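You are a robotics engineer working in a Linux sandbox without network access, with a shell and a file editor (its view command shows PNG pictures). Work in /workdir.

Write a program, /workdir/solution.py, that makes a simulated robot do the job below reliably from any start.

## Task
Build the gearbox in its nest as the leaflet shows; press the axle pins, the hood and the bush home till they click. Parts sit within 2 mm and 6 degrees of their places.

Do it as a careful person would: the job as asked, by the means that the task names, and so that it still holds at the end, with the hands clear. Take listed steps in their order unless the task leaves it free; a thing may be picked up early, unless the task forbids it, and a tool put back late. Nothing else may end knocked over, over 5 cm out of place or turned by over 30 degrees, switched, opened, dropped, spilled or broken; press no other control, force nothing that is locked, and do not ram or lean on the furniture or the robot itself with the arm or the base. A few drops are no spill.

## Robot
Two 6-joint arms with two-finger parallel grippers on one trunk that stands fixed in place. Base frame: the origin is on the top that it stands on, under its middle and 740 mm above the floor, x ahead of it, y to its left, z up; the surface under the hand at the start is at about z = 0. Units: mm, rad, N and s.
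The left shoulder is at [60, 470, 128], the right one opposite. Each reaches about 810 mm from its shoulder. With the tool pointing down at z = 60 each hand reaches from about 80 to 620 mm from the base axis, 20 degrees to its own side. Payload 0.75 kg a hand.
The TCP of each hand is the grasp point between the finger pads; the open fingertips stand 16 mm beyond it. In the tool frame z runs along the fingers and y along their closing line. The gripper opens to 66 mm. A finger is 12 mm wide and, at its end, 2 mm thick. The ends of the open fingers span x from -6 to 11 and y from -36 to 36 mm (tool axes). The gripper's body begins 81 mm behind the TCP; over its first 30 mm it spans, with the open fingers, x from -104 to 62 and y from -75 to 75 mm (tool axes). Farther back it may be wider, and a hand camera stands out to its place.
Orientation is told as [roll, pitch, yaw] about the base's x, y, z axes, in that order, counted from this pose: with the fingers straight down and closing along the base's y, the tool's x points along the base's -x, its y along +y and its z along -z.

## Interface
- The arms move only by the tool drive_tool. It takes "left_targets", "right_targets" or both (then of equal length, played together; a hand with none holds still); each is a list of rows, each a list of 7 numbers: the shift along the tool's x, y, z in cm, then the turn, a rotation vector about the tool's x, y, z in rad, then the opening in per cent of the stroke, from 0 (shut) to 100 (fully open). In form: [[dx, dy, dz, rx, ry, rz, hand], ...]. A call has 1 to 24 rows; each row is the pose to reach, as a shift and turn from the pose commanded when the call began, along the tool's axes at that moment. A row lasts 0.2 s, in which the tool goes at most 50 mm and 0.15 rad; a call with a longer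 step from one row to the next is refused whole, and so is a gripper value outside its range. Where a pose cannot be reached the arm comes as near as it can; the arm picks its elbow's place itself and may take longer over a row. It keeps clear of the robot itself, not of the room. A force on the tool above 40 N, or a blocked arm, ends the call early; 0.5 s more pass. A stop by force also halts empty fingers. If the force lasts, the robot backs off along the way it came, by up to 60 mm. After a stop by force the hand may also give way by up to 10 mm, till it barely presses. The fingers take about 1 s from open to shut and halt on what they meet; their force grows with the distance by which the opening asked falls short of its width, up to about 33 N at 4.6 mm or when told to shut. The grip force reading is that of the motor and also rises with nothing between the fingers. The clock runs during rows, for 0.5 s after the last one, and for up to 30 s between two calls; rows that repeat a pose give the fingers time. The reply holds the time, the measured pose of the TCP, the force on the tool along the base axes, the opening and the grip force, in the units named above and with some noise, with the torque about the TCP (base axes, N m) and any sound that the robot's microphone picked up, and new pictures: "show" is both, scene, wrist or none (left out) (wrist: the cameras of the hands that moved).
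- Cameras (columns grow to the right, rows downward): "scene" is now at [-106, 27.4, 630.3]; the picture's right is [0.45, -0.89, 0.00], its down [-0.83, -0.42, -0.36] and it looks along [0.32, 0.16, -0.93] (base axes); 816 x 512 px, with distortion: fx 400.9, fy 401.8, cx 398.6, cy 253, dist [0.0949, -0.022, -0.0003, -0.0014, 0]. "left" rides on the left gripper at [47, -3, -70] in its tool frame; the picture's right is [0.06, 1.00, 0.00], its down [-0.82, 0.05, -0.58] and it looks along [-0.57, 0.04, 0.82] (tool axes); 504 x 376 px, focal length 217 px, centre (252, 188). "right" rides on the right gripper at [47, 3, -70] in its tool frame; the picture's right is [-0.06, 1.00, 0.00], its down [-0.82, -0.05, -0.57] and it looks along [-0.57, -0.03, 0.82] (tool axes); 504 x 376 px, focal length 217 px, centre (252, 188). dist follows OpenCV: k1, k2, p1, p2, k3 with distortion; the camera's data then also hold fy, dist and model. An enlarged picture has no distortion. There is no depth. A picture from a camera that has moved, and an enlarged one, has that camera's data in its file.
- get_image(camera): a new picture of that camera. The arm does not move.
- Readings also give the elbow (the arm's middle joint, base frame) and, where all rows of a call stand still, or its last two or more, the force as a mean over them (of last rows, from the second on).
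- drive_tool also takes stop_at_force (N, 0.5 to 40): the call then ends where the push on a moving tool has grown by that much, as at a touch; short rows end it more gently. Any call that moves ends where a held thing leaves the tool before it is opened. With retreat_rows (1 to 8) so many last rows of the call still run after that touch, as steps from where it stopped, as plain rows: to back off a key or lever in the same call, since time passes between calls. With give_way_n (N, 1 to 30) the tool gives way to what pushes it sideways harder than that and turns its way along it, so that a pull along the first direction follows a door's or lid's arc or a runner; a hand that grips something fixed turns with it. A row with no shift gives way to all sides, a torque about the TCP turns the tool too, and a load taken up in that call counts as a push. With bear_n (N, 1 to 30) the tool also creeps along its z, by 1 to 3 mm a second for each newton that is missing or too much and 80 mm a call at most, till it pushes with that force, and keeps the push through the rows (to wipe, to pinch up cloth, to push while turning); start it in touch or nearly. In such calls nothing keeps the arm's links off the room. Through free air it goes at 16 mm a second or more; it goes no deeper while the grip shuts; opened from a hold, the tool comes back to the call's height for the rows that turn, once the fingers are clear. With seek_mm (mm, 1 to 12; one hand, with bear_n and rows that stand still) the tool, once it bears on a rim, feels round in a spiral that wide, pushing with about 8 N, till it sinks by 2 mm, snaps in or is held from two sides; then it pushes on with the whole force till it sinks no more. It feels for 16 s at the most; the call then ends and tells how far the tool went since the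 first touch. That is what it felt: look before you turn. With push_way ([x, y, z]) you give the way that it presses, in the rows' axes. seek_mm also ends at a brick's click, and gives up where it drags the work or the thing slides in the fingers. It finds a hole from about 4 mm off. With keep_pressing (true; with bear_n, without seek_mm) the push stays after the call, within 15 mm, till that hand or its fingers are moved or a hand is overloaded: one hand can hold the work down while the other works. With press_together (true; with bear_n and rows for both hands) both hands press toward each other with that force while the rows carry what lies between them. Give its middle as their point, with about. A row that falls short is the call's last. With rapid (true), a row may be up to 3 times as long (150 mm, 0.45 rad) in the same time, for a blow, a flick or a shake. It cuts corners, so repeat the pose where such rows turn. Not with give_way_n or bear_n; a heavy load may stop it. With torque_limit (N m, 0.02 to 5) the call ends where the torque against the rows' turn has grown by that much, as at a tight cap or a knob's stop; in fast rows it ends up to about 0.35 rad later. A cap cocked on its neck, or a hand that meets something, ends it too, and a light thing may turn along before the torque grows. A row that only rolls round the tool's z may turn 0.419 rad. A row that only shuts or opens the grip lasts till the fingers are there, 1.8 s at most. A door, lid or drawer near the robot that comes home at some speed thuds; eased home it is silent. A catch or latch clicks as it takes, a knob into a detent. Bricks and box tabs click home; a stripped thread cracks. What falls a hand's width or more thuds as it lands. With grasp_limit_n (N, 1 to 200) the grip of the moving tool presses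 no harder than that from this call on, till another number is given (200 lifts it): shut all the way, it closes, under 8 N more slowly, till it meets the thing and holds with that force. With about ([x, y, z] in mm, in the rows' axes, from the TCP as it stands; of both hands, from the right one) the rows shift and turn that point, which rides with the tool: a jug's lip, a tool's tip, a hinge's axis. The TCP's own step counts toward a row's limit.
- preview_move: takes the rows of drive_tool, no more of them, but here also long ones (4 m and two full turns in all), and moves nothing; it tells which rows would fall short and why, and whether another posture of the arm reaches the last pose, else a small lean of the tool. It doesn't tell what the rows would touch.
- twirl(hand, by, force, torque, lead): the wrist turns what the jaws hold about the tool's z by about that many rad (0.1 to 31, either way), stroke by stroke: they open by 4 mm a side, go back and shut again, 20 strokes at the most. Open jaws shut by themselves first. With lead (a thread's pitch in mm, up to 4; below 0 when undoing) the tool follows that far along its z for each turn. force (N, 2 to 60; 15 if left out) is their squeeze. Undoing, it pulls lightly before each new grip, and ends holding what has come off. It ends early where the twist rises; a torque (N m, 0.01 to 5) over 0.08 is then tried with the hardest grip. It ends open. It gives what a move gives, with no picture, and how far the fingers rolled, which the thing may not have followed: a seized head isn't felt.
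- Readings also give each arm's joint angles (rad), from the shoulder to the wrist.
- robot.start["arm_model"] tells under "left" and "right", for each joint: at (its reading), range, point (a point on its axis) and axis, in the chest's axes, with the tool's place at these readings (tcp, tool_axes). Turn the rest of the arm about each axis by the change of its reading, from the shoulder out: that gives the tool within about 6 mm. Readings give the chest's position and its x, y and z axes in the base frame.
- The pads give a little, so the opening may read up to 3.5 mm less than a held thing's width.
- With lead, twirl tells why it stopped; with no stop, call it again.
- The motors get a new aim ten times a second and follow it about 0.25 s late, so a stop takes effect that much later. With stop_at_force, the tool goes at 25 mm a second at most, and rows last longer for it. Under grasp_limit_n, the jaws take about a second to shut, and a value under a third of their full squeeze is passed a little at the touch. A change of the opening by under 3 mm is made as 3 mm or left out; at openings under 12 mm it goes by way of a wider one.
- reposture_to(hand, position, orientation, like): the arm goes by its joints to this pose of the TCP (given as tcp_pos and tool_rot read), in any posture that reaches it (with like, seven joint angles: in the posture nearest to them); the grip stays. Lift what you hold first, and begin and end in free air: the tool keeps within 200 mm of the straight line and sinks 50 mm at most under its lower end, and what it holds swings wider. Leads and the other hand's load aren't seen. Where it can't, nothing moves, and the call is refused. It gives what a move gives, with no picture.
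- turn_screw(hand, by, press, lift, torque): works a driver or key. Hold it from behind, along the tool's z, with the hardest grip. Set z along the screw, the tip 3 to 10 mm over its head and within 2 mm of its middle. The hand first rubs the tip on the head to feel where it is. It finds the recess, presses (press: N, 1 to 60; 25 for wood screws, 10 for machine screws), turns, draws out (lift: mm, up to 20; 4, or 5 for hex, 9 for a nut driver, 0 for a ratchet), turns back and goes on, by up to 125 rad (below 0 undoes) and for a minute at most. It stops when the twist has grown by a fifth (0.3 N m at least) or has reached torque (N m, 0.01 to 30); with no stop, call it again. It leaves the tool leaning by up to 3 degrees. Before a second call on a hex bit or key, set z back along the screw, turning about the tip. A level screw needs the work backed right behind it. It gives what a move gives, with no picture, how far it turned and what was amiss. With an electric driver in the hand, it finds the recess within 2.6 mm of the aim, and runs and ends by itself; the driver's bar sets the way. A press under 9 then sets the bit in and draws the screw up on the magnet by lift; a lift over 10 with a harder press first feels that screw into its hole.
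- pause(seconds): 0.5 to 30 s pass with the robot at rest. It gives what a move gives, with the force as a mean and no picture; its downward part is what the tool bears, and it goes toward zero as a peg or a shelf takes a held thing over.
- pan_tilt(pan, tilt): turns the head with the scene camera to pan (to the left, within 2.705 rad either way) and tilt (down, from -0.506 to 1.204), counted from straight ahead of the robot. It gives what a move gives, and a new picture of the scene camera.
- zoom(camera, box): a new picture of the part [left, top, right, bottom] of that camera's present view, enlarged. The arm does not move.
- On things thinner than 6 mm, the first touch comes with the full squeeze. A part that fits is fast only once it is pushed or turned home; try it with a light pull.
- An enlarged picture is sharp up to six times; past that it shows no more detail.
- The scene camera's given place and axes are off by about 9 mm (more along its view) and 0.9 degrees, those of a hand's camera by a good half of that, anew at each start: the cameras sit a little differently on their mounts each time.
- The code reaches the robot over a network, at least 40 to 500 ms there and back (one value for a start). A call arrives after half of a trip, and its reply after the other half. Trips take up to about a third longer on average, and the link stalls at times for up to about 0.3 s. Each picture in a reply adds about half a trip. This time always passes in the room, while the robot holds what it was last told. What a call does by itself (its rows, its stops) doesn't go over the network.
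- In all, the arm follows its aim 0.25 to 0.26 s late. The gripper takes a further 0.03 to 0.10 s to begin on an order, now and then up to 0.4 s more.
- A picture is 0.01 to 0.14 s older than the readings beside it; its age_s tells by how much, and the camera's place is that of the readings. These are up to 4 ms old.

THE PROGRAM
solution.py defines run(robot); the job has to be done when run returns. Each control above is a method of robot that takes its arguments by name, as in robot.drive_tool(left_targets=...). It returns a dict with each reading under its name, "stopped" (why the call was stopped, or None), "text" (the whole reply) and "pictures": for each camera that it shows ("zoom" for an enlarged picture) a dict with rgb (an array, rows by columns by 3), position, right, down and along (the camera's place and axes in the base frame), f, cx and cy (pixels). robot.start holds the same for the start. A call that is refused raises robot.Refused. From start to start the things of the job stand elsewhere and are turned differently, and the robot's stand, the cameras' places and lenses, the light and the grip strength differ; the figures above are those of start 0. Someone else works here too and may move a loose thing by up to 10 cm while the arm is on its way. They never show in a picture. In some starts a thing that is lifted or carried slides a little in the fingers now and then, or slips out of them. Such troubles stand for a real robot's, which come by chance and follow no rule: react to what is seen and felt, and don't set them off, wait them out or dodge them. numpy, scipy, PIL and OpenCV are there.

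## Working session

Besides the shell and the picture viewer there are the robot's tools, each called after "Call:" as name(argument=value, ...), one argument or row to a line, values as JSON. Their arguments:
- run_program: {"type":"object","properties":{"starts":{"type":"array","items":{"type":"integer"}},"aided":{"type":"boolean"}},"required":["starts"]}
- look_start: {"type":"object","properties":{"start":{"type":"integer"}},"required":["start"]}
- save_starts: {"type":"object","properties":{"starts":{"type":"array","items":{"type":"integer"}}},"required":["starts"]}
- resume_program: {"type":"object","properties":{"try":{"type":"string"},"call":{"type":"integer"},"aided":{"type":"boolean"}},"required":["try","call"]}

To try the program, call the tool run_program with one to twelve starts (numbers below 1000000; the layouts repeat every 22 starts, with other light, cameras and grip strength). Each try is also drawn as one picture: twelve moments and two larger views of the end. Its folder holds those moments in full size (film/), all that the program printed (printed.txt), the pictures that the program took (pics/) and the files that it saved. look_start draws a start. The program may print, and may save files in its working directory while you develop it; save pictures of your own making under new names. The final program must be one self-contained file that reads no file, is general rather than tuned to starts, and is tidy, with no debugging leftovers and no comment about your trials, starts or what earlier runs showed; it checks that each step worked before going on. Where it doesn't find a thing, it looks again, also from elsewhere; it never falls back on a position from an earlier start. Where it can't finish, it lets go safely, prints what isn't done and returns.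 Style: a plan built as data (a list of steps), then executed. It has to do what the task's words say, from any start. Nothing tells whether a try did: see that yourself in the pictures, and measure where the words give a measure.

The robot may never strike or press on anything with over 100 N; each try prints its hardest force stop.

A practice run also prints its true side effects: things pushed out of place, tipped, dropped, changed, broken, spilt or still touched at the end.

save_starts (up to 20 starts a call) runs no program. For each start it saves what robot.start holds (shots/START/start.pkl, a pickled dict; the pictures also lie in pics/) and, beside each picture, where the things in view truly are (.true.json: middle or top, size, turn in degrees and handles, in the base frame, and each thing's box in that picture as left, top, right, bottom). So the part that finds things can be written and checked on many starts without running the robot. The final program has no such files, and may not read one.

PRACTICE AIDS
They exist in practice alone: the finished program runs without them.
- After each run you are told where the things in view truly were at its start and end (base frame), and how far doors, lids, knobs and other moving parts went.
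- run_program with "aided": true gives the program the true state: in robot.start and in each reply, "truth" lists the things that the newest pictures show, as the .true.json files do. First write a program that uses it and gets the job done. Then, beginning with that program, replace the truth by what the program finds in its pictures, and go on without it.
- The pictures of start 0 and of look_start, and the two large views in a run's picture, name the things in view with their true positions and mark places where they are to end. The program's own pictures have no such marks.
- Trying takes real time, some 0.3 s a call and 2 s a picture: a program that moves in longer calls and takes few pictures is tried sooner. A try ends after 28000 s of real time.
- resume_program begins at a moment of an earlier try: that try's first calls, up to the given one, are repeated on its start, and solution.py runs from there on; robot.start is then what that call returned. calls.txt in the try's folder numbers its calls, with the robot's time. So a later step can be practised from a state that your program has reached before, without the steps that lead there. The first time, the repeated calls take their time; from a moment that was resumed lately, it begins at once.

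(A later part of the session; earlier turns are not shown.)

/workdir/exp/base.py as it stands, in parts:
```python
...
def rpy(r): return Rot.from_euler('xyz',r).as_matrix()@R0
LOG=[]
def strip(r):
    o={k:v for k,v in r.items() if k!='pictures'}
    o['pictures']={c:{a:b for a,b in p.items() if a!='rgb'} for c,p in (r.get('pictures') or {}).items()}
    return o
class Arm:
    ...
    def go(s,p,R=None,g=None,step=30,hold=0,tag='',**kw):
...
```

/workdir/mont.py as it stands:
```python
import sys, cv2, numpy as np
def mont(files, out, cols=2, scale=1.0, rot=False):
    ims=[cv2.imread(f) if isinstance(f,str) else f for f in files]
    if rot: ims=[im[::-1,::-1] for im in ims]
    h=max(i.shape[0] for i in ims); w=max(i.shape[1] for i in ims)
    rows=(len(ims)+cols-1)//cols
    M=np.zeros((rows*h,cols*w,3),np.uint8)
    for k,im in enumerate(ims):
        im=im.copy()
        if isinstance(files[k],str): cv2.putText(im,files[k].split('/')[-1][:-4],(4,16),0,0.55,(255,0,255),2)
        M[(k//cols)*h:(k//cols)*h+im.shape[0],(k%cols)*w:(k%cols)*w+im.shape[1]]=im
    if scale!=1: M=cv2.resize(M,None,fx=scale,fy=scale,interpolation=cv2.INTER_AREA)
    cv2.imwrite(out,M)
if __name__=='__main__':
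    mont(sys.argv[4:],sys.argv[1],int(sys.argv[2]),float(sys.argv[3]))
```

```bash
cd /workdir; d=$(ls -d runs/* | tail -1); ls $d $d/pics; cat $d/printed.txt
```

```text
runs/006_start3:
calls.txt
film
film.png
log.pkl
pics
printed.txt
solution.py

runs/006_start3/pics:
000_left.json
000_left.png
000_right.json
000_right.png
000_scene.json
000_scene.png
002_right.json
002_right.png
002_scene.json
002_scene.png
003_right.json
003_right.png
117_zoom.json
117_zoom.png
118_zoom.json
118_zoom.png
119_right.json
119_right.png
119_scene.json
119_scene.png
120_right.json
120_right.png
120_scene.json
120_scene.png
 right cmd [ 200. -100.  200.] err [ 2.  -1.4  6.8] [ 0.68 -0.52 -0.62] F [0.9, 1.5, 5.2] None 66.0
 right cmd [130. -30. 120.] err [ 3.1 -4.3  3.6] [-0.29 -0.23 -0.1 ] F [-1.2, -11.8, -1.5] None 66.0
clock: 4.9
left_tcp_pos: [336.0, 112.3, 210.6]
left_tool_rot: [0.014, 0.007, -0.002]
left_wrist_force: [-0.1, 1.4, -1.2]
left_torque: [-0.06, 0.05, -0.04]
left_opening: 66.0
left_finger_force: 0.1
left_joint angles: [0.915, 0.337, 0.0, 1.171, -0.002, 1.649, 0.911]
left_elbow: [154.9, 346.8, 391.1]
right_tcp_pos: [133.1, -34.3, 123.6]
right_tool_rot: [-0.004, 0.005, 1.569]
right_wrist_force: [-1.2, -11.8, -1.5]
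right_torque: [-0.23, 0.09, 0.0]
right_opening: 66.0
right_finger_force: 0.1
right_joint angles: [1.407, 0.321, 0.0, 1.489, -0.005, 1.337, -0.162]
right_elbow: [85.0, -320.9, 394.0]
right joints allow a turn about the tool's z of: [3.142, -2.793]
chest position: [-0.1, 0.1, 128.0]
chest axes: [[1.0, 0.0, 0.0], [0.0, 1.0, 0.0], [0.0, 0.0, 1.0]]
head pan, tilt: [0.073, 1.201]
 right cmd [130. -30.  60.] err [3.7 2.3 9.9] [ 0.69 -0.4  -0.11] F [1.0, 2.4, 4.0] None 66.0
clock: 8.9
left_tcp_pos: [335.9, 112.1, 210.7]
left_tool_rot: [0.014, 0.005, -0.002]
left_wrist_force: [-0.9, -0.1, -0.7]
left_mean force: [-0.24, 0.77, -0.54]
left_torque: [-0.02, 0.05, -0.02]
left_opening: 66.0
left_finger_force: 0.0
left_joint angles: [0.915, 0.337, 0.0, 1.171, -0.003, 1.649, 0.911]
left_elbow: [154.9, 346.8, 391.1]
right_tcp_pos: [133.4, -28.1, 67.7]
right_tool_rot: [-0.007, -0.01, 1.569]
right_wrist_force: [0.2, 1.7, 3.1]
right_mean force: [0.7, 1.51, 4.21]
right_torque: [-0.22, 0.08, 0.01]
right_opening: 66.0
right_finger_force: 0.1
right_joint angles: [1.408, 0.389, 0.0, 1.576, -0.005, 1.166, -0.159]
right_elbow: [87.2, -303.0, 383.0]
chest position: [-0.1, 0.1, 128.0]
chest axes: [[1.0, 0.0, 0.0], [0.0, 1.0, 0.0], [0.0, 0.0, 1.0]]
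head pan, tilt: [0.073, 1.201]
ax0 right cmd [131. -30.  60.] err [2.4 2.  7.4] [ 0.57 -0.4  -0.1 ] F [0.2, 2.5, 4.9] None 66.0
ax0 right cmd [132. -30.  60.] err [1.3 1.8 7. ] [ 0.52 -0.4  -0.1 ] F [-0.5, -0.4, 4.6] None 66.0
ax0 right cmd [133. -30.  60.] err [0.5 1.7 6.5] [ 0.52 -0.4  -0.1 ] F [-0.9, 0.2, 2.8] None 66.0
ax0 right cmd [134. -30.  60.] err [-0.3  2.1  6.2] [ 0.57 -0.4  -0.1 ] F [-0.3, 0.0, 3.8] None 66.0
ax0 right cmd [135. -30.  60.] err [-0.8  1.2  5.4] [ 0.52 -0.4  -0.1 ] F [-0.5, 1.4, 4.1] None 66.0
ax0 right cmd [136. -30.  60.] err [-0.5  0.9  4.7] [ 0.52 -0.4  -0.1 ] F [0.4, 3.3, 4.5] None 66.0
ax0 right cmd [137. -30.  60.] err [-0.2  0.5  4.3] [ 0.4 -0.4 -0.1] F [-0.9, -2.2, 2.7] None 66.0
ax0 right cmd [138. -30.  60.] err [-1.1  0.4  4. ] [ 0.4 -0.4 -0.1] F [-1.7, -2.2, 2.7] None 66.0
ax0 right cmd [137. -30.  60.] err [0.  0.4 3.8] [ 0.29 -0.4  -0.1 ] F [-1.0, -3.5, 2.5] None 66.0
ax0 right cmd [136. -30.  60.] err [1.  0.2 3.7] [ 0.29 -0.4  -0.1 ] F [0.1, -1.2, 2.9] None 66.0
ax0 right cmd [135. -30.  60.] err [2.  0.1 3.6] [ 0.29 -0.34 -0.1 ] F [-0.7, -2.0, 3.1] None 66.0
ax0 right cmd [134. -30.  60.] err [2.9 0.  3.4] [ 0.29 -0.34 -0.1 ] F [0.7, -0.3, 2.0] None 66.0
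ax0 right cmd [133. -30.  60.] err [2.8 0.2 3.2] [ 0.29 -0.4  -0.1 ] F [0.5, 3.1, 2.8] None 66.0
ax0 right cmd [132. -30.  60.] err [3.7 0.1 3. ] [ 0.29 -0.29 -0.1 ] F [1.6, 1.7, 3.1] None 66.0
ax0 right cmd [131. -30.  60.] err [3.2 0.1 2.7] [ 0.29 -0.29 -0.1 ] F [1.3, 2.4, 3.4] None 66.0
ax0 right cmd [130. -30.  60.] err [2.9 0.2 2.4] [ 0.17 -0.29 -0.1 ] F [0.9, 2.1, 3.6] None 66.0
ax0 right cmd [129. -30.  60.] err [3.  0.3 2.4] [ 0.17 -0.29 -0.1 ] F [0.5, 1.7, 3.7] None 66.0
ax0 right cmd [128. -30.  60.] err [3.1 0.2 2. ] [ 0.17 -0.29 -0.1 ] F [1.1, 1.9, 2.1] None 66.0
ax0 right cmd [127. -30.  60.] err [ 3.2 -0.2  1.3] [ 0.11 -0.29 -0.1 ] F [1.5, 5.5, 2.6] None 66.0
ax0 right cmd [126. -30.  60.] err [2.  0.  1.2] [-0.   -0.29 -0.1 ] F [0.4, -1.0, 1.8] None 66.0
ax0 right cmd [125. -30.  60.] err [2.8 0.  1.1] [-0.   -0.29 -0.1 ] F [2.2, 3.1, 2.5] None 66.0
ax0 right cmd [124. -30.  60.] err [2.1 0.5 0.8] [ 0.11 -0.29 -0.1 ] F [1.7, 5.0, 2.8] None 66.0
ax0 right cmd [123. -30.  60.] err [2.7 0.4 0.6] [ 0.11 -0.29 -0.1 ] F [1.3, 3.7, 1.8] None 66.0
ax0 right cmd [122. -30.  60.] err [2.3 0.3 0.7] [ 0.11 -0.29 -0.1 ] F [-0.1, -1.8, 0.9] None 66.0
ax0 right cmd [123. -30.  60.] err [1.2 0.3 0.6] [ 0.11 -0.29 -0.1 ] F [0.1, 1.7, 0.3] None 66.0
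ax0 right cmd [124. -30.  60.] err [0.2 0.2 0.5] [ 0.11 -0.29 -0.1 ] F [-0.7, 0.2, 1.2] None 66.0
ax0 right cmd [125. -30.  60.] err [-0.8  0.2  0.4] [-0.   -0.29 -0.1 ] F [-0.4, 0.0, 0.8] None 66.0
ax0 right cmd [126. -30.  60.] err [-0.7  0.1  0.2] [-0.   -0.29 -0.1 ] F [0.0, -1.1, 2.1] None 66.0
ax0 right cmd [127. -30.  60.] err [-0.8  0.   0.2] [ 0.   -0.29  0.01] F [-0.9, -5.1, -0.2] None 66.0
ax0 right cmd [128. -30.  60.] err [-0.3  0.   0.2] [ 0.   -0.29  0.01] F [-2.0, -6.9, 0.8] None 66.0
ax0 right cmd [129. -30.  60.] err [-1.2  0.1  0.3] [ 0.11 -0.29  0.01] F [-1.5, -6.6, 0.1] None 66.0
ax0 right cmd [130. -30.  60.] err [-0.4  0.1  0. ] [ 0.11 -0.29  0.01] F [-2.3, -8.3, -0.3] None 66.0
ax1 right cmd [130. -29.  60.] err [-0.2 -0.7  0.1] [ 0.11 -0.29  0.01] F [-1.6, -6.9, 0.4] None 66.0
ax1 right cmd [130. -28.  60.] err [-0.2 -1.7  0.4] [-0.   -0.29 -0.1 ] F [-2.3, -11.3, -1.7] None 66.0
ax1 right cmd [130. -27.  60.] err [ 0.2 -1.9  1.8] [ 0.23 -0.4  -0.1 ] F [-1.5, -11.9, -1.1] None 66.0
ax1 right cmd [130. -26.  60.] err [ 0.1 -1.9  2.7] [ 0.23 -0.4  -0.1 ] F [-3.2, -11.2, -0.6] None 66.0
ax1 right cmd [130. -25.  60.] err [ 0.5 -2.   2.5] [ 0.23 -0.4  -0.1 ] F [-2.3, -12.6, -1.1] None 66.0
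ax1 right cmd [130. -24.  60.] err [ 0.3 -2.1  1.2] [ 0.11 -0.29 -0.1 ] F [-1.4, -11.8, -1.4] None 66.0
ax1 right cmd [130. -23.  60.] err [ 0.5 -2.2  2.1] [ 0.23 -0.4  -0.1 ] F [-2.2, -12.2, -1.8] None 66.0
ax1 right cmd [130. -22.  60.] err [ 0.7 -2.2  1.8] [ 0.23 -0.4  -0.1 ] F [-1.8, -12.3, -1.4] None 66.0
ax1 right cmd [130. -23.  60.] err [ 0.8 -1.1  1.8] [ 0.23 -0.4  -0.1 ] F [-1.5, -6.6, 0.7] None 66.0
ax1 right cmd [130. -24.  60.] err [0.8 0.  1.8] [ 0.23 -0.4  -0.1 ] F [-0.7, -6.9, 0.4] None 66.0
ax1 right cmd [130. -25.  60.] err [1.  1.  1.7] [ 0.23 -0.4   0.01] F [-0.2, 2.0, 1.7] None 66.0
ax1 right cmd [130. -26.  60.] err [1.  1.8 1.5] [ 0.23 -0.4   0.01] F [0.8, 3.7, 3.4] None 66.0
ax1 right cmd [130. -27.  60.] err [ 1.3  0.9 -0.7] [-0.11 -0.29  0.01] F [0.5, 6.1, 3.1] None 66.0
ax1 right cmd [130. -28.  60.] err [ 1.7  1.1 -1.7] [-0.23 -0.52  0.01] F [2.0, 7.0, 1.9] None 66.0
ax1 right cmd [130. -29.  60.] err [ 1.6  1.  -2.7] [-0.29 -0.52  0.01] F [1.3, 8.0, 1.6] None 66.0
ax1 right cmd [130. -30.  60.] err [ 1.6  0.9 -3.9] [-0.52 -0.4   0.01] F [0.8, 8.5, 2.2] None 66.0
ax1 right cmd [130. -31.  60.] err [ 1.2  0.6 -5.6] [-0.69 -0.4   0.01] F [1.5, 8.4, 1.9] None 66.0
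ax1 right cmd [130. -32.  60.] err [ 1.   0.4 -6.9] [-0.92 -0.4  -0.04] F [1.8, 11.1, 0.6] None 66.0
ax1 right cmd [130. -33.  60.] err [ 0.9  0.2 -8.1] [-0.92 -0.4  -0.04] F [1.3, 11.7, -0.1] None 66.0
ax1 right cmd [130. -34.  60.] err [ 0.8 -0.5 -9.6] [-1.2  -0.29  0.01] F [2.4, 12.0, -0.3] None 66.0
ax1 right cmd [130. -35.  60.] err [ 0.7  0.2 -9.8] [-1.2  -0.29  0.01] F [2.1, 12.4, -0.4] None 66.0
ax1 right cmd [130. -36.  60.] err [  0.2  -0.6 -11.3] [-1.38 -0.29  0.02] F [1.4, 13.7, -1.0] None 66.0
ax1 right cmd [130. -37.  60.] err [  0.1  -0.3 -11.7] [-1.49 -0.29  0.02] F [1.8, 13.8, -1.0] None 66.0
ax1 right cmd [130. -38.  60.] err [  0.1  -0.2 -11.5] [-1.6  -0.29  0.02] F [2.7, 14.5, -1.5] None 66.0
ax1 right cmd [130. -37.  60.] err [  0.1  -1.3 -11.4] [-1.49 -0.29  0.02] F [1.8, 12.6, -2.3] None 66.0
ax1 right cmd [130. -36.  60.] err [  0.1  -2.3 -11.2] [-1.49 -0.29  0.02] F [-0.2, 1.5, -5.8] None 66.0
ax1 right cmd [130. -35.  60.] err [  0.   -3.  -10.6] [-1.38 -0.29  0.02] F [-0.3, -4.0, -5.3] None 66.0
ax1 right cmd [130. -34.  60.] err [  0.2  -3.2 -10. ] [-1.32 -0.29  0.01] F [-0.9, -3.7, -5.2] None 66.0
ax1 right cmd [130. -33.  60.] err [ 0.2 -3.5 -8.9] [-1.2  -0.4   0.02] F [-0.7, -5.0, -3.8] None 66.0
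ax1 right cmd [130. -32.  60.] err [ 0.1 -3.8 -8.4] [-1.09 -0.4   0.02] F [-1.1, -5.5, -3.0] None 66.0
ax1 right cmd [130. -31.  60.] err [ 0.4 -3.5 -7. ] [-0.8  -0.4   0.01] F [-0.8, -7.3, -3.4] None 66.0
ax1 right cmd [130. -30.  60.] err [ 0.5 -2.5 -5. ] [-0.63 -0.52  0.01] F [-0.7, -7.4, -3.1] None 66.0
ax2 right cmd [130. -30.  61.] err [ 0.5 -2.2 -5.7] [-0.63 -0.52  0.01] F [-0.9, -7.1, -2.2] None 66.0
ax2 right cmd [130. -30.  62.] err [ 0.7 -1.5 -4.9] [-0.63 -0.52  0.01] F [-1.5, -8.6, -2.9] None 66.0
ax2 right cmd [130. -30.  63.] err [ 0.7 -1.4 -5.5] [-0.63 -0.52  0.01] F [-0.7, -7.9, -2.6] None 66.0
ax2 right cmd [130. -30.  64.] err [ 0.6 -1.9 -6. ] [-0.69 -0.4   0.01] F [-1.3, -7.4, -4.0] None 66.0
ax2 right cmd [130. -30.  65.] err [ 0.6 -1.7 -6.7] [-0.69 -0.4   0.01] F [-0.4, -6.1, -3.9] None 66.0
ax2 right cmd [130. -30.  66.] err [ 0.6 -1.9 -7.5] [-0.8  -0.4   0.01] F [-1.6, -2.4, -2.9] None 66.0
ax2 right cmd [130. -30.  67.] err [ 0.7 -2.5 -8.5] [-0.97 -0.4   0.02] F [-1.0, -7.1, -3.8] None 66.0
ax2 right cmd [130. -30.  68.] err [ 0.7 -2.6 -9.2] [-0.97 -0.4   0.02] F [-0.7, -3.6, -3.3] None 66.0
ax2 right cmd [130. -30.  67.] err [ 0.6 -2.6 -7.7] [-0.97 -0.4   0.02] F [-0.4, -1.4, -3.1] None 66.0
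ax2 right cmd [130. -30.  66.] err [ 0.6 -2.5 -6.5] [-0.97 -0.4   0.02] F [-0.7, 1.0, -0.1] None 66.0
ax2 right cmd [130. -30.  65.] err [ 0.6 -2.4 -5.4] [-0.97 -0.4   0.02] F [0.1, 1.6, -0.1] None 66.0
ax2 right cmd [130. -30.  64.] err [ 0.7 -1.5 -4.4] [-0.8  -0.4   0.01] F [-0.1, 1.9, -0.1] None 66.0
ax2 right cmd [130. -30.  63.] err [ 0.7 -1.3 -3.4] [-0.69 -0.52  0.01] F [0.2, -1.7, -0.4] None 66.0
ax2 right cmd [130. -30.  62.] err [ 1.  -0.6 -2.4] [-0.46 -0.52  0.13] F [-0.6, 1.8, 1.2] None 66.0
ax2 right cmd [130. -30.  61.] err [ 1.  -0.3 -1.5] [-0.4  -0.52  0.13] F [0.4, -0.5, 2.2] None 66.0
ax2 right cmd [130. -30.  60.] err [ 0.9  0.  -0.4] [-0.29 -0.52  0.13] F [-0.4, -1.0, 1.8] None 66.0
ax2 right cmd [130. -30.  59.] err [1.2 1.3 0.4] [ 0.12 -0.63  0.13] F [0.5, 3.7, 3.0] None 66.0
ax2 right cmd [130. -30.  58.] err [1.2 1.3 1. ] [ 0.12 -0.63  0.13] F [0.0, 5.6, 3.0] None 66.0
ax2 right cmd [130. -30.  57.] err [1.1 1.3 1.8] [ 0.23 -0.63  0.12] F [-0.1, 5.3, 2.8] None 66.0
ax2 right cmd [130. -30.  56.] err [1.1 1.4 1.9] [ 0.29 -0.57  0.12] F [0.1, 5.4, 3.6] None 66.0
ax2 right cmd [130. -30.  55.] err [1.2 1.4 2.7] [ 0.29 -0.57  0.12] F [0.6, 4.6, 2.9] None 66.0
ax2 right cmd [130. -30.  54.] err [1.3 1.7 3.4] [ 0.4  -0.63  0.07] F [0.1, 4.4, 2.9] None 66.0
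ax2 right cmd [130. -30.  53.] err [1.4 1.6 4.1] [ 0.4  -0.63  0.07] F [0.3, 1.7, 4.2] None 66.0
ax2 right cmd [130. -30.  52.] err [1.2 2.  4.7] [ 0.52 -0.63  0.07] F [0.0, 2.5, 3.0] None 66.0
ax2 right cmd [130. -30.  53.] err [1.2 1.9 3.4] [ 0.52 -0.63  0.01] F [-0.1, 1.3, 3.0] None 66.0
ax2 right cmd [130. -30.  54.] err [1.2 1.7 2.2] [ 0.4  -0.63  0.07] F [-0.2, 0.4, 2.0] None 66.0
ax2 right cmd [130. -30.  55.] err [1.2 1.4 1.3] [ 0.4  -0.63  0.07] F [-0.2, 0.8, 1.3] None 66.0
ax2 right cmd [130. -30.  56.] err [1.2 1.2 0.1] [ 0.29 -0.57  0.12] F [-0.8, -1.6, 1.6] None 66.0
ax2 right cmd [130. -30.  57.] err [ 1.2  1.2 -0.9] [ 0.17 -0.57  0.01] F [0.7, 0.2, -0.3] None 66.0
ax2 right cmd [130. -30.  58.] err [ 1.2 -0.4 -2.1] [-0.11 -0.63  0.01] F [-1.4, -5.0, -1.4] None 66.0
ax2 right cmd [130. -30.  59.] err [ 1.1 -0.8 -3. ] [-0.23 -0.52  0.01] F [-0.4, -5.4, -2.0] None 66.0
ax2 right cmd [130. -30.  60.] err [ 1.1 -0.7 -3.9] [-0.23 -0.52  0.01] F [-1.1, -2.8, -1.5] None 66.0
72.56219363212585
2.98 times; it has an f, cx and cy of its own
5.97 times; it has an f, cx and cy of its own
 right cmd [130. -30.  60.] err [ 0.7 -1.4 -3.6] [-0.52 -0.4   0.01] F [0.2, -1.8, -0.3] None 0.0
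 right cmd [130. -30.  60.] err [ 0.9 -1.3 -3.5] [-0.4  -0.52  0.13] F [-0.5, -0.1, 0.4] None 33.0
79.20691514015198
```

```bash
cd /workdir; cat > exp/kin.py <<'EOF'
import numpy as np
from scipy.spatial.transform import Rotation as Rot
class Kin:
    def __init__(s,m,chest=(0,0,128)):
        idx=[0,1,3,4,5,6]
        s.at=np.array(m['at'])[idx]; s.pt=np.array(m['point'])[idx]+chest; ax=np.array(m['axis'])[idx]; s.ax=ax/np.linalg.norm(ax,axis=1)[:,None]
        s.tcp=np.array(m['tcp'])+chest; s.R=Rot.from_matrix(np.array(m['tool_axes']).T).as_matrix()
    def fk(s,q):
        R=np.eye(3); t=np.zeros(3); A=[];P=[]
        for i in range(6):
            A.append(R@s.ax[i]); P.append(R@s.pt[i]+t)
            Ri=Rot.from_rotvec(s.ax[i]*(q[i]-s.at[i])).as_matrix()
            t=t+R@(s.pt[i]-Ri@s.pt[i]); R=R@Ri
        p=R@s.tcp+t
        J=np.array([np.r_[np.cross(a,p-o),a] for a,o in zip(A,P)]).T
        return p,R@s.R,J
    def ik(s,p,R,q):
        q=np.array(q,float)
        for _ in range(30):
            pp,RR,J=s.fk(q)
            e=np.r_[p-pp,Rot.from_matrix(R@RR.T).as_rotvec()]
            q+=np.linalg.solve(J,e)
            if np.abs(e).max()<1e-6: break
        return q
EOF
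python3 - <<'EOF'
import sys; sys.path.insert(0,'exp')
from kin import *; from base import rpy
import pickle
L=pickle.load(open('runs/006_start3/log.pkl','rb'))
S=pickle.load(open('shots/3/start.pkl','rb'))
K=Kin(S['arm_model']['right'])
Q=[];C=[];M=[]
for l in L:
    q=np.array(l['r']['right_joint angles'])[[0,1,3,4,5,6]]
    qm=K.ik(np.array(l['r']['right_tcp_pos']),rpy(l['r']['right_tool_rot']),q)
    Q.append(q);M.append(qm);C.append(K.ik(l['p'],l['R'],q))
Q,C,M=map(np.array,(Q,C,M))
print(np.round((M-Q).mean(0)*1e3,2),np.round((M-Q).std(0)*1e3,2))
np.set_printoptions(suppress=True,precision=2,linewidth=150)
print(K.fk(Q[10])[2])
try:
    import matplotlib; print('mpl ok')
    import matplotlib.pyplot as plt
    f,a=plt.subplots(6,1,figsize=(12,12))
    for j in range(6): a[j].plot(C[3:,j]*1e3,'.-'); a[j].plot(Q[3:,j]*1e3,'.-'); a[j].grid()
    plt.tight_layout(); plt.savefig('v/a.png',dpi=80)
except Exception as e: print(e)
print([l['r']['clock'] for l in L[:10]])
EOF
python3 mont.py v/b.png 3 1 runs/006_start3/pics/00[23]_right.png runs/006_start3/pics/119_right.png runs/006_start3/pics/11[78]_zoom.png runs/006_start3/pics/120_right.png; pip list 2>/dev/null; which gcc g++ cc
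```

```text
[ 0.19  0.25  0.1  -0.4   0.01  0.53] [0.59 0.89 1.12 0.89 1.14 1.09]
[[-440.77  -10.8   -54.01 -180.17  -33.54    0.07]
 [  76.92  -62.67 -313.31   30.68 -196.87   -0.01]
 [   0.   -447.44 -277.57   -0.87   -1.81    0.  ]
 [   0.     -0.99   -0.99    0.16   -0.99    0.01]
 [   0.      0.17    0.17    0.91    0.17    0.01]
 [   1.      0.     -0.     -0.39   -0.     -1.  ]]
No module named 'matplotlib'
[3.2, 4.9, 6.2, 9.8, 10.7, 11.6, 12.4, 13.3, 14.2, 15.1]which: no gcc in (/usr/local/sbin:/usr/local/bin:/usr/sbin:/usr/bin:/sbin:/bin)
which: no g++ in (/usr/local/sbin:/usr/local/bin:/usr/sbin:/usr/bin:/sbin:/bin)
which: no cc in (/usr/local/sbin:/usr/local/bin:/usr/sbin:/usr/bin:/sbin:/bin)
```

View /workdir/v/b.png

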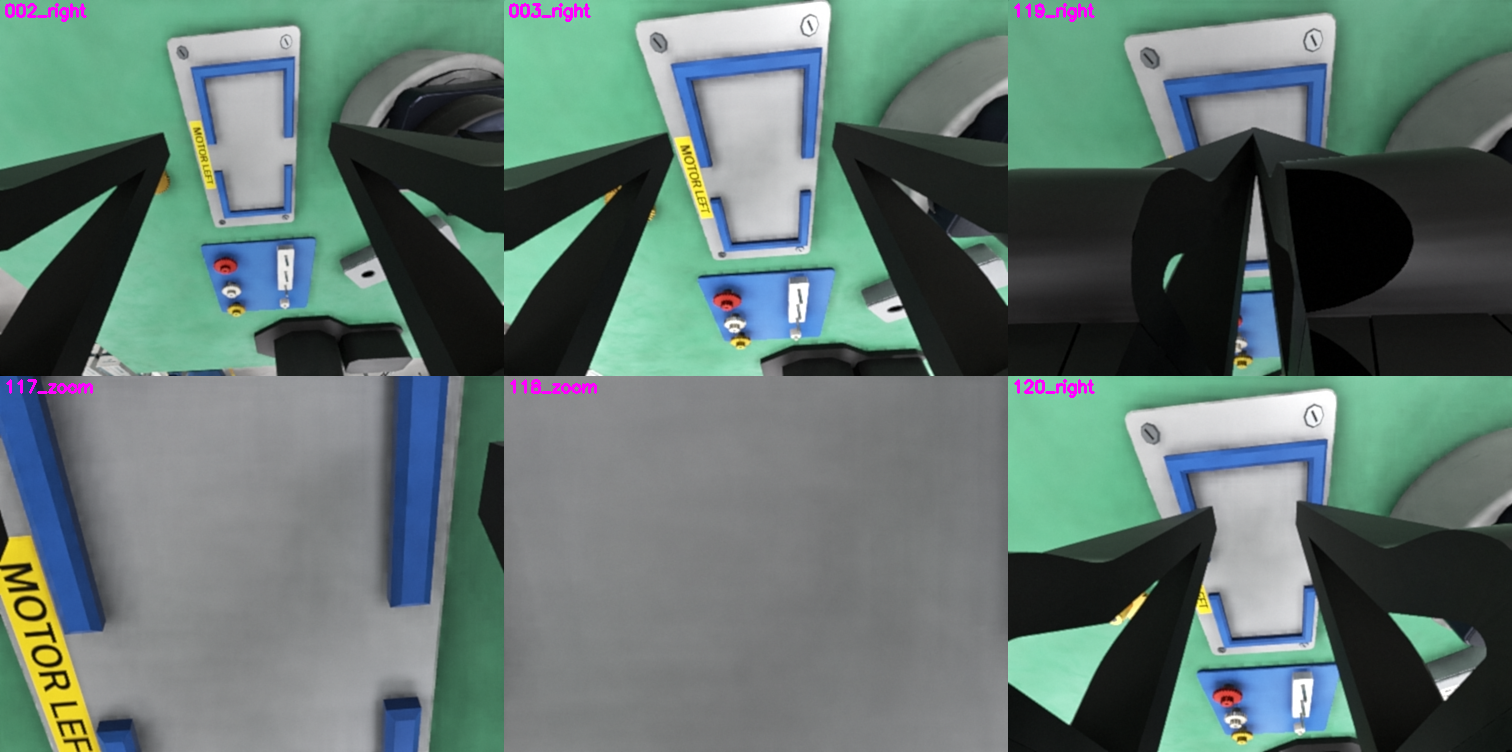

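```bash
cd /workdir; cat > exp/plot.py <<'EOF'
import numpy as np, cv2
COL=[(200,0,0),(0,0,220),(0,150,0),(180,0,180),(0,150,180),(90,90,90)]
def plot(panels,out,W=1200,H=170,titles=None):
    ims=[]
    for k,ser in enumerate(panels):
        im=np.full((H,W,3),255,np.uint8)
        ser=[(np.arange(len(s)),np.asarray(s)) if not isinstance(s,tuple) else (np.asarray(s[0]),np.asarray(s[1])) for s in ser]
        x0=min(s[0].min() for s in ser);x1=max(s[0].max() for s in ser);y0=min(s[1].min() for s in ser);y1=max(s[1].max() for s in ser)+1e-9
        X=lambda x:int(50+(x-x0)/(x1-x0+1e-9)*(W-60)); Y=lambda y:int(H-14-(y-y0)/(y1-y0)*(H-22))
        for y in np.linspace(y0,y1,5):
            cv2.line(im,(50,Y(y)),(W,Y(y)),(220,220,220)); cv2.putText(im,f'{y:.1f}',(0,Y(y)+4),0,0.35,(0,0,0))
        for x in np.linspace(x0,x1,6): cv2.putText(im,f'{x:.1f}',(X(x)-20,H-2),0,0.35,(0,0,0))
        for c,(xs,ys) in zip(COL,ser):
            pts=np.array([(X(x),Y(y)) for x,y in zip(xs,ys)],np.int32)
            cv2.polylines(im,[pts],False,c,1,cv2.LINE_AA)
            for p in pts: cv2.circle(im,tuple(int(v) for v in p),2,c,-1)
        if titles: cv2.putText(im,titles[k],(60,14),0,0.45,(0,0,0))
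        ims.append(im)
    cv2.imwrite(out,np.vstack(ims))
EOF
python3 - <<'EOF'
import sys; sys.path.insert(0,'exp')
from kin import *; from base import rpy; from plot import plot
import pickle
L=pickle.load(open('runs/006_start3/log.pkl','rb'))
S=pickle.load(open('shots/3/start.pkl','rb'))
K=Kin(S['arm_model']['right'])
Q=[];C=[];M=[]
for l in L:
    q=np.array(l['r']['right_joint angles'])[[0,1,3,4,5,6]]
    qm=K.ik(np.array(l['r']['right_tcp_pos']),rpy(l['r']['right_tool_rot']),q)
    Q.append(q);M.append(qm);C.append(K.ik(l['p'],l['R'],q))
Q,C,M=map(np.array,(Q,C,M))
plot([[C[2:,j]*1e3,Q[2:,j]*1e3,M[2:,j]*1e3] for j in range(6)],'v/a.png')
EOF
```

```text
(no output)
```

View /workdir/v/a.png

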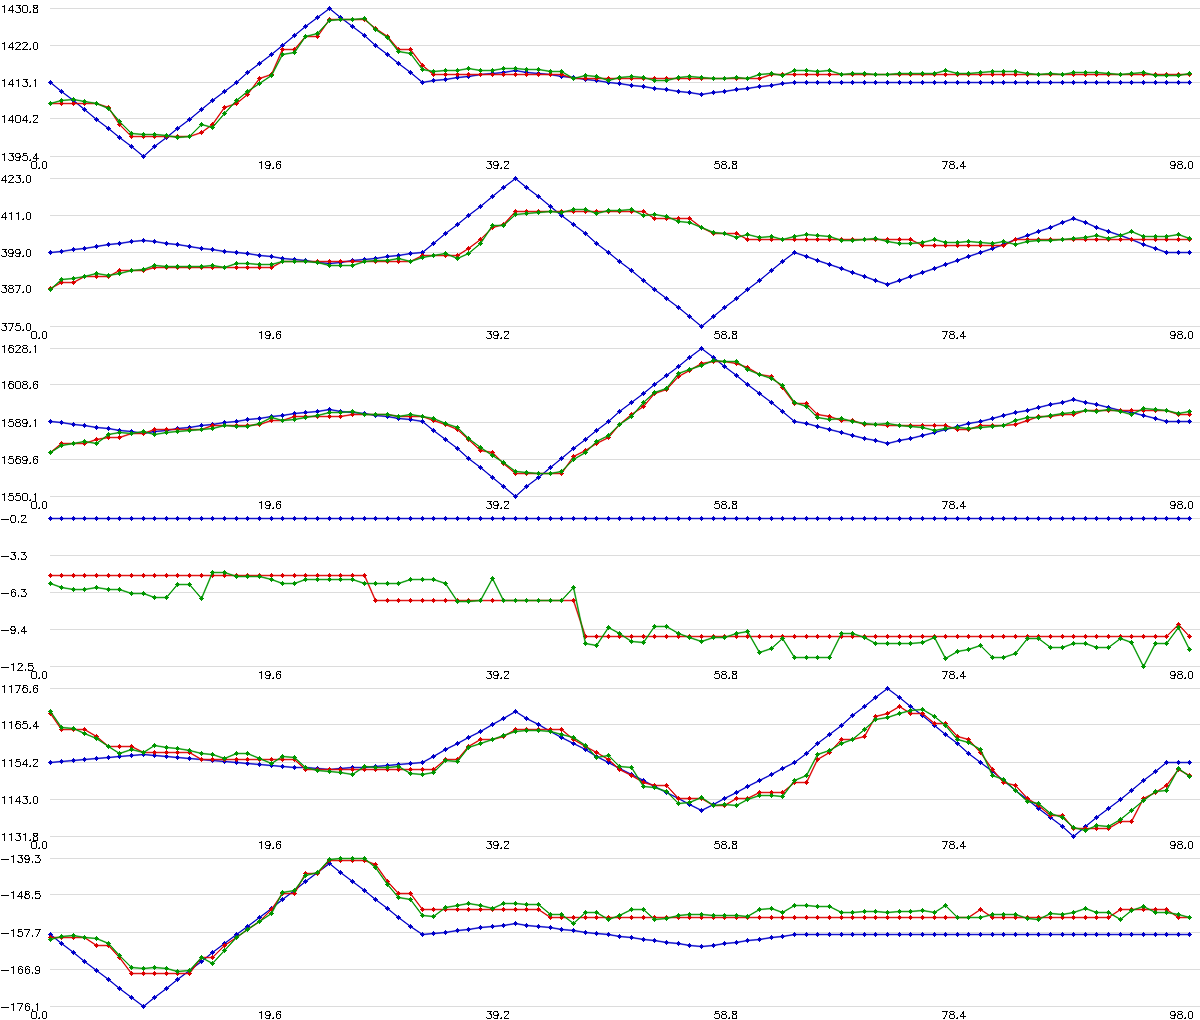

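```bash
cd /workdir; cat >> exp/base.py <<'EOF'
import cv2
PICS=[]
def keep(r,tag):
    for c,p in r['pictures'].items():
        n=len(PICS); cv2.imwrite(f'p{n:03d}_{tag}.png',p['rgb'][:,:,::-1])
        PICS.append(dict(file=f'p{n:03d}_{tag}.png',cam=c,tag=tag,meta={a:b for a,b in p.items() if a!='rgb'},r=strip(r),log=len(LOG)))
def save():
    pickle.dump(LOG,open('log.pkl','wb')); pickle.dump(PICS,open('pics.pkl','wb'))
CAMP={'left':np.array([47,-3,-70.]),'right':np.array([47,3,-70.])}
def zoomat(robot,cam,u,v,z,tag,W=504,H=376):
    w,h=W/z,H/z
    l=int(np.clip(u-w/2,0,W-w)); t=int(np.clip(v-h/2,0,H-h))
    r=robot.zoom(camera=cam,box=[l,t,int(l+w),int(t+h)]); keep(r,tag); return r
EOF
cat > exp/e2.py <<'EOF'
def run(robot):
    rng=np.random.default_rng(0)
    N=np.array([137,30,0.])
    arms={s:Arm(robot,s) for s in('left','right')}
    arms['left'].go([330,330,250])
    for side,sg in (('right',1),('left',-1)):
        a=arms[side]
        # fingers over bare table
        a.go([330,-sg*60,140],rpy([0,0,sg*np.pi/2]))
        a.go([330,-sg*60,60],rpy([0,0,sg*np.pi/2]))
        for g in (100,75,50,25,8,0):
            r=a.go(a.p,g=g,hold=1,show='wrist'); keep(r,f'{side}_fin{g}')
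            if g in(100,50): 
                zoomat(robot,side,250-0.83*g-10,140,6,f'{side}_finL{g}'); zoomat(robot,side,250+0.83*g+10,140,6,f'{side}_finR{g}')
            if g in (25,8,0): zoomat(robot,side,250,140,6 if g<20 else 4,f'{side}_finM{g}')
        a.go([250,-sg*60,140],g=100)
        for yaw in (90,45,0,90,135,180,90):
            for k in range(3):
                z=(130,80,45)[k]
                off=rng.uniform(-25,25,2)
                tilt=rng.uniform(-0.2,0.2,2)*(k<2)
                R=rpy([tilt[0],tilt[1],sg*np.radians(yaw)])
                p=N+np.r_[off+[10,0],z]
                if k==0: a.go([a.p[0],a.p[1],max(a.p[2],110)])
                r=a.go(p,R,hold=2,show='wrist'); keep(r,f'{side}_nest')
        a.go([a.p[0],a.p[1],150])
        a.go([330,-sg*330,250],rpy([0,0,0]))
    save()
EOF
cat exp/base.py exp/e2.py > solution.py
```

```text
(no output)
```

Call:
run_program(
  starts=[3],
)

```text
start 3: the program ran to its end; ended at 146 s after 93 calls; force stops 0; side effects: none; picture: runs/007_start3/film.png
truly, at the start (base frame, mm): gear housing middle [64.0, -153.0, 20.0], turned -16.0 degrees; white gear middle [179.0, 237.0, 18.0], turned 89.0 degrees; yellow gear middle [180.0, 297.0, 18.0], turned 89.0 degrees; red gear middle [179.0, 177.0, 18.0], turned 89.0 degrees; output gear middle [235.0, 41.0, 10.0], turned -130.0 degrees; worm motor middle [265.0, -186.0, 8.0], turned -15.0 degrees; motor driver board middle [179.0, -360.0, 7.0], turned 15.0 degrees; gearbox hood middle [-48.0, 186.0, 10.0], turned 37.0 degrees; output bush middle [306.0, -284.0, 6.0], turned -47.0 degrees; gear parts board middle [134.0, 237.0, 9.0], turned 89.0 degrees; housing parts board middle [100.0, -220.0, 6.0], turned 85.0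 degrees
truly, at the end (base frame, mm): gear housing middle [64.0, -153.0, 20.0], turned -16.0 degrees; white gear middle [179.0, 237.0, 18.0], turned 89.0 degrees; yellow gear middle [180.0, 297.0, 18.0], turned 89.0 degrees; red gear middle [179.0, 177.0, 18.0], turned 89.0 degrees; output gear middle [235.0, 41.0, 10.0], turned -130.0 degrees; worm motor middle [265.0, -186.0, 8.0], turned -15.0 degrees; motor driver board middle [179.0, -360.0, 7.0], turned 15.0 degrees; gearbox hood middle [-48.0, 186.0, 10.0], turned 37.0 degrees; output bush middle [306.0, -284.0, 6.0], turned -47.0 degrees; gear parts board middle [134.0, 237.0, 9.0], turned 89.0 degrees; housing parts board middle [100.0, -220.0, 6.0], turned 85.0 degrees
```

```bash
cd /workdir; d=$(ls -d runs/* | tail -1); echo $d; python3 mont.py v/a.png 4 0.8 $d/p00*.png $d/p01[0-2]*.png;  python3 mont.py v/b.png 6 0.5 $d/p*nest.png
```

```text
runs/007_start3
```

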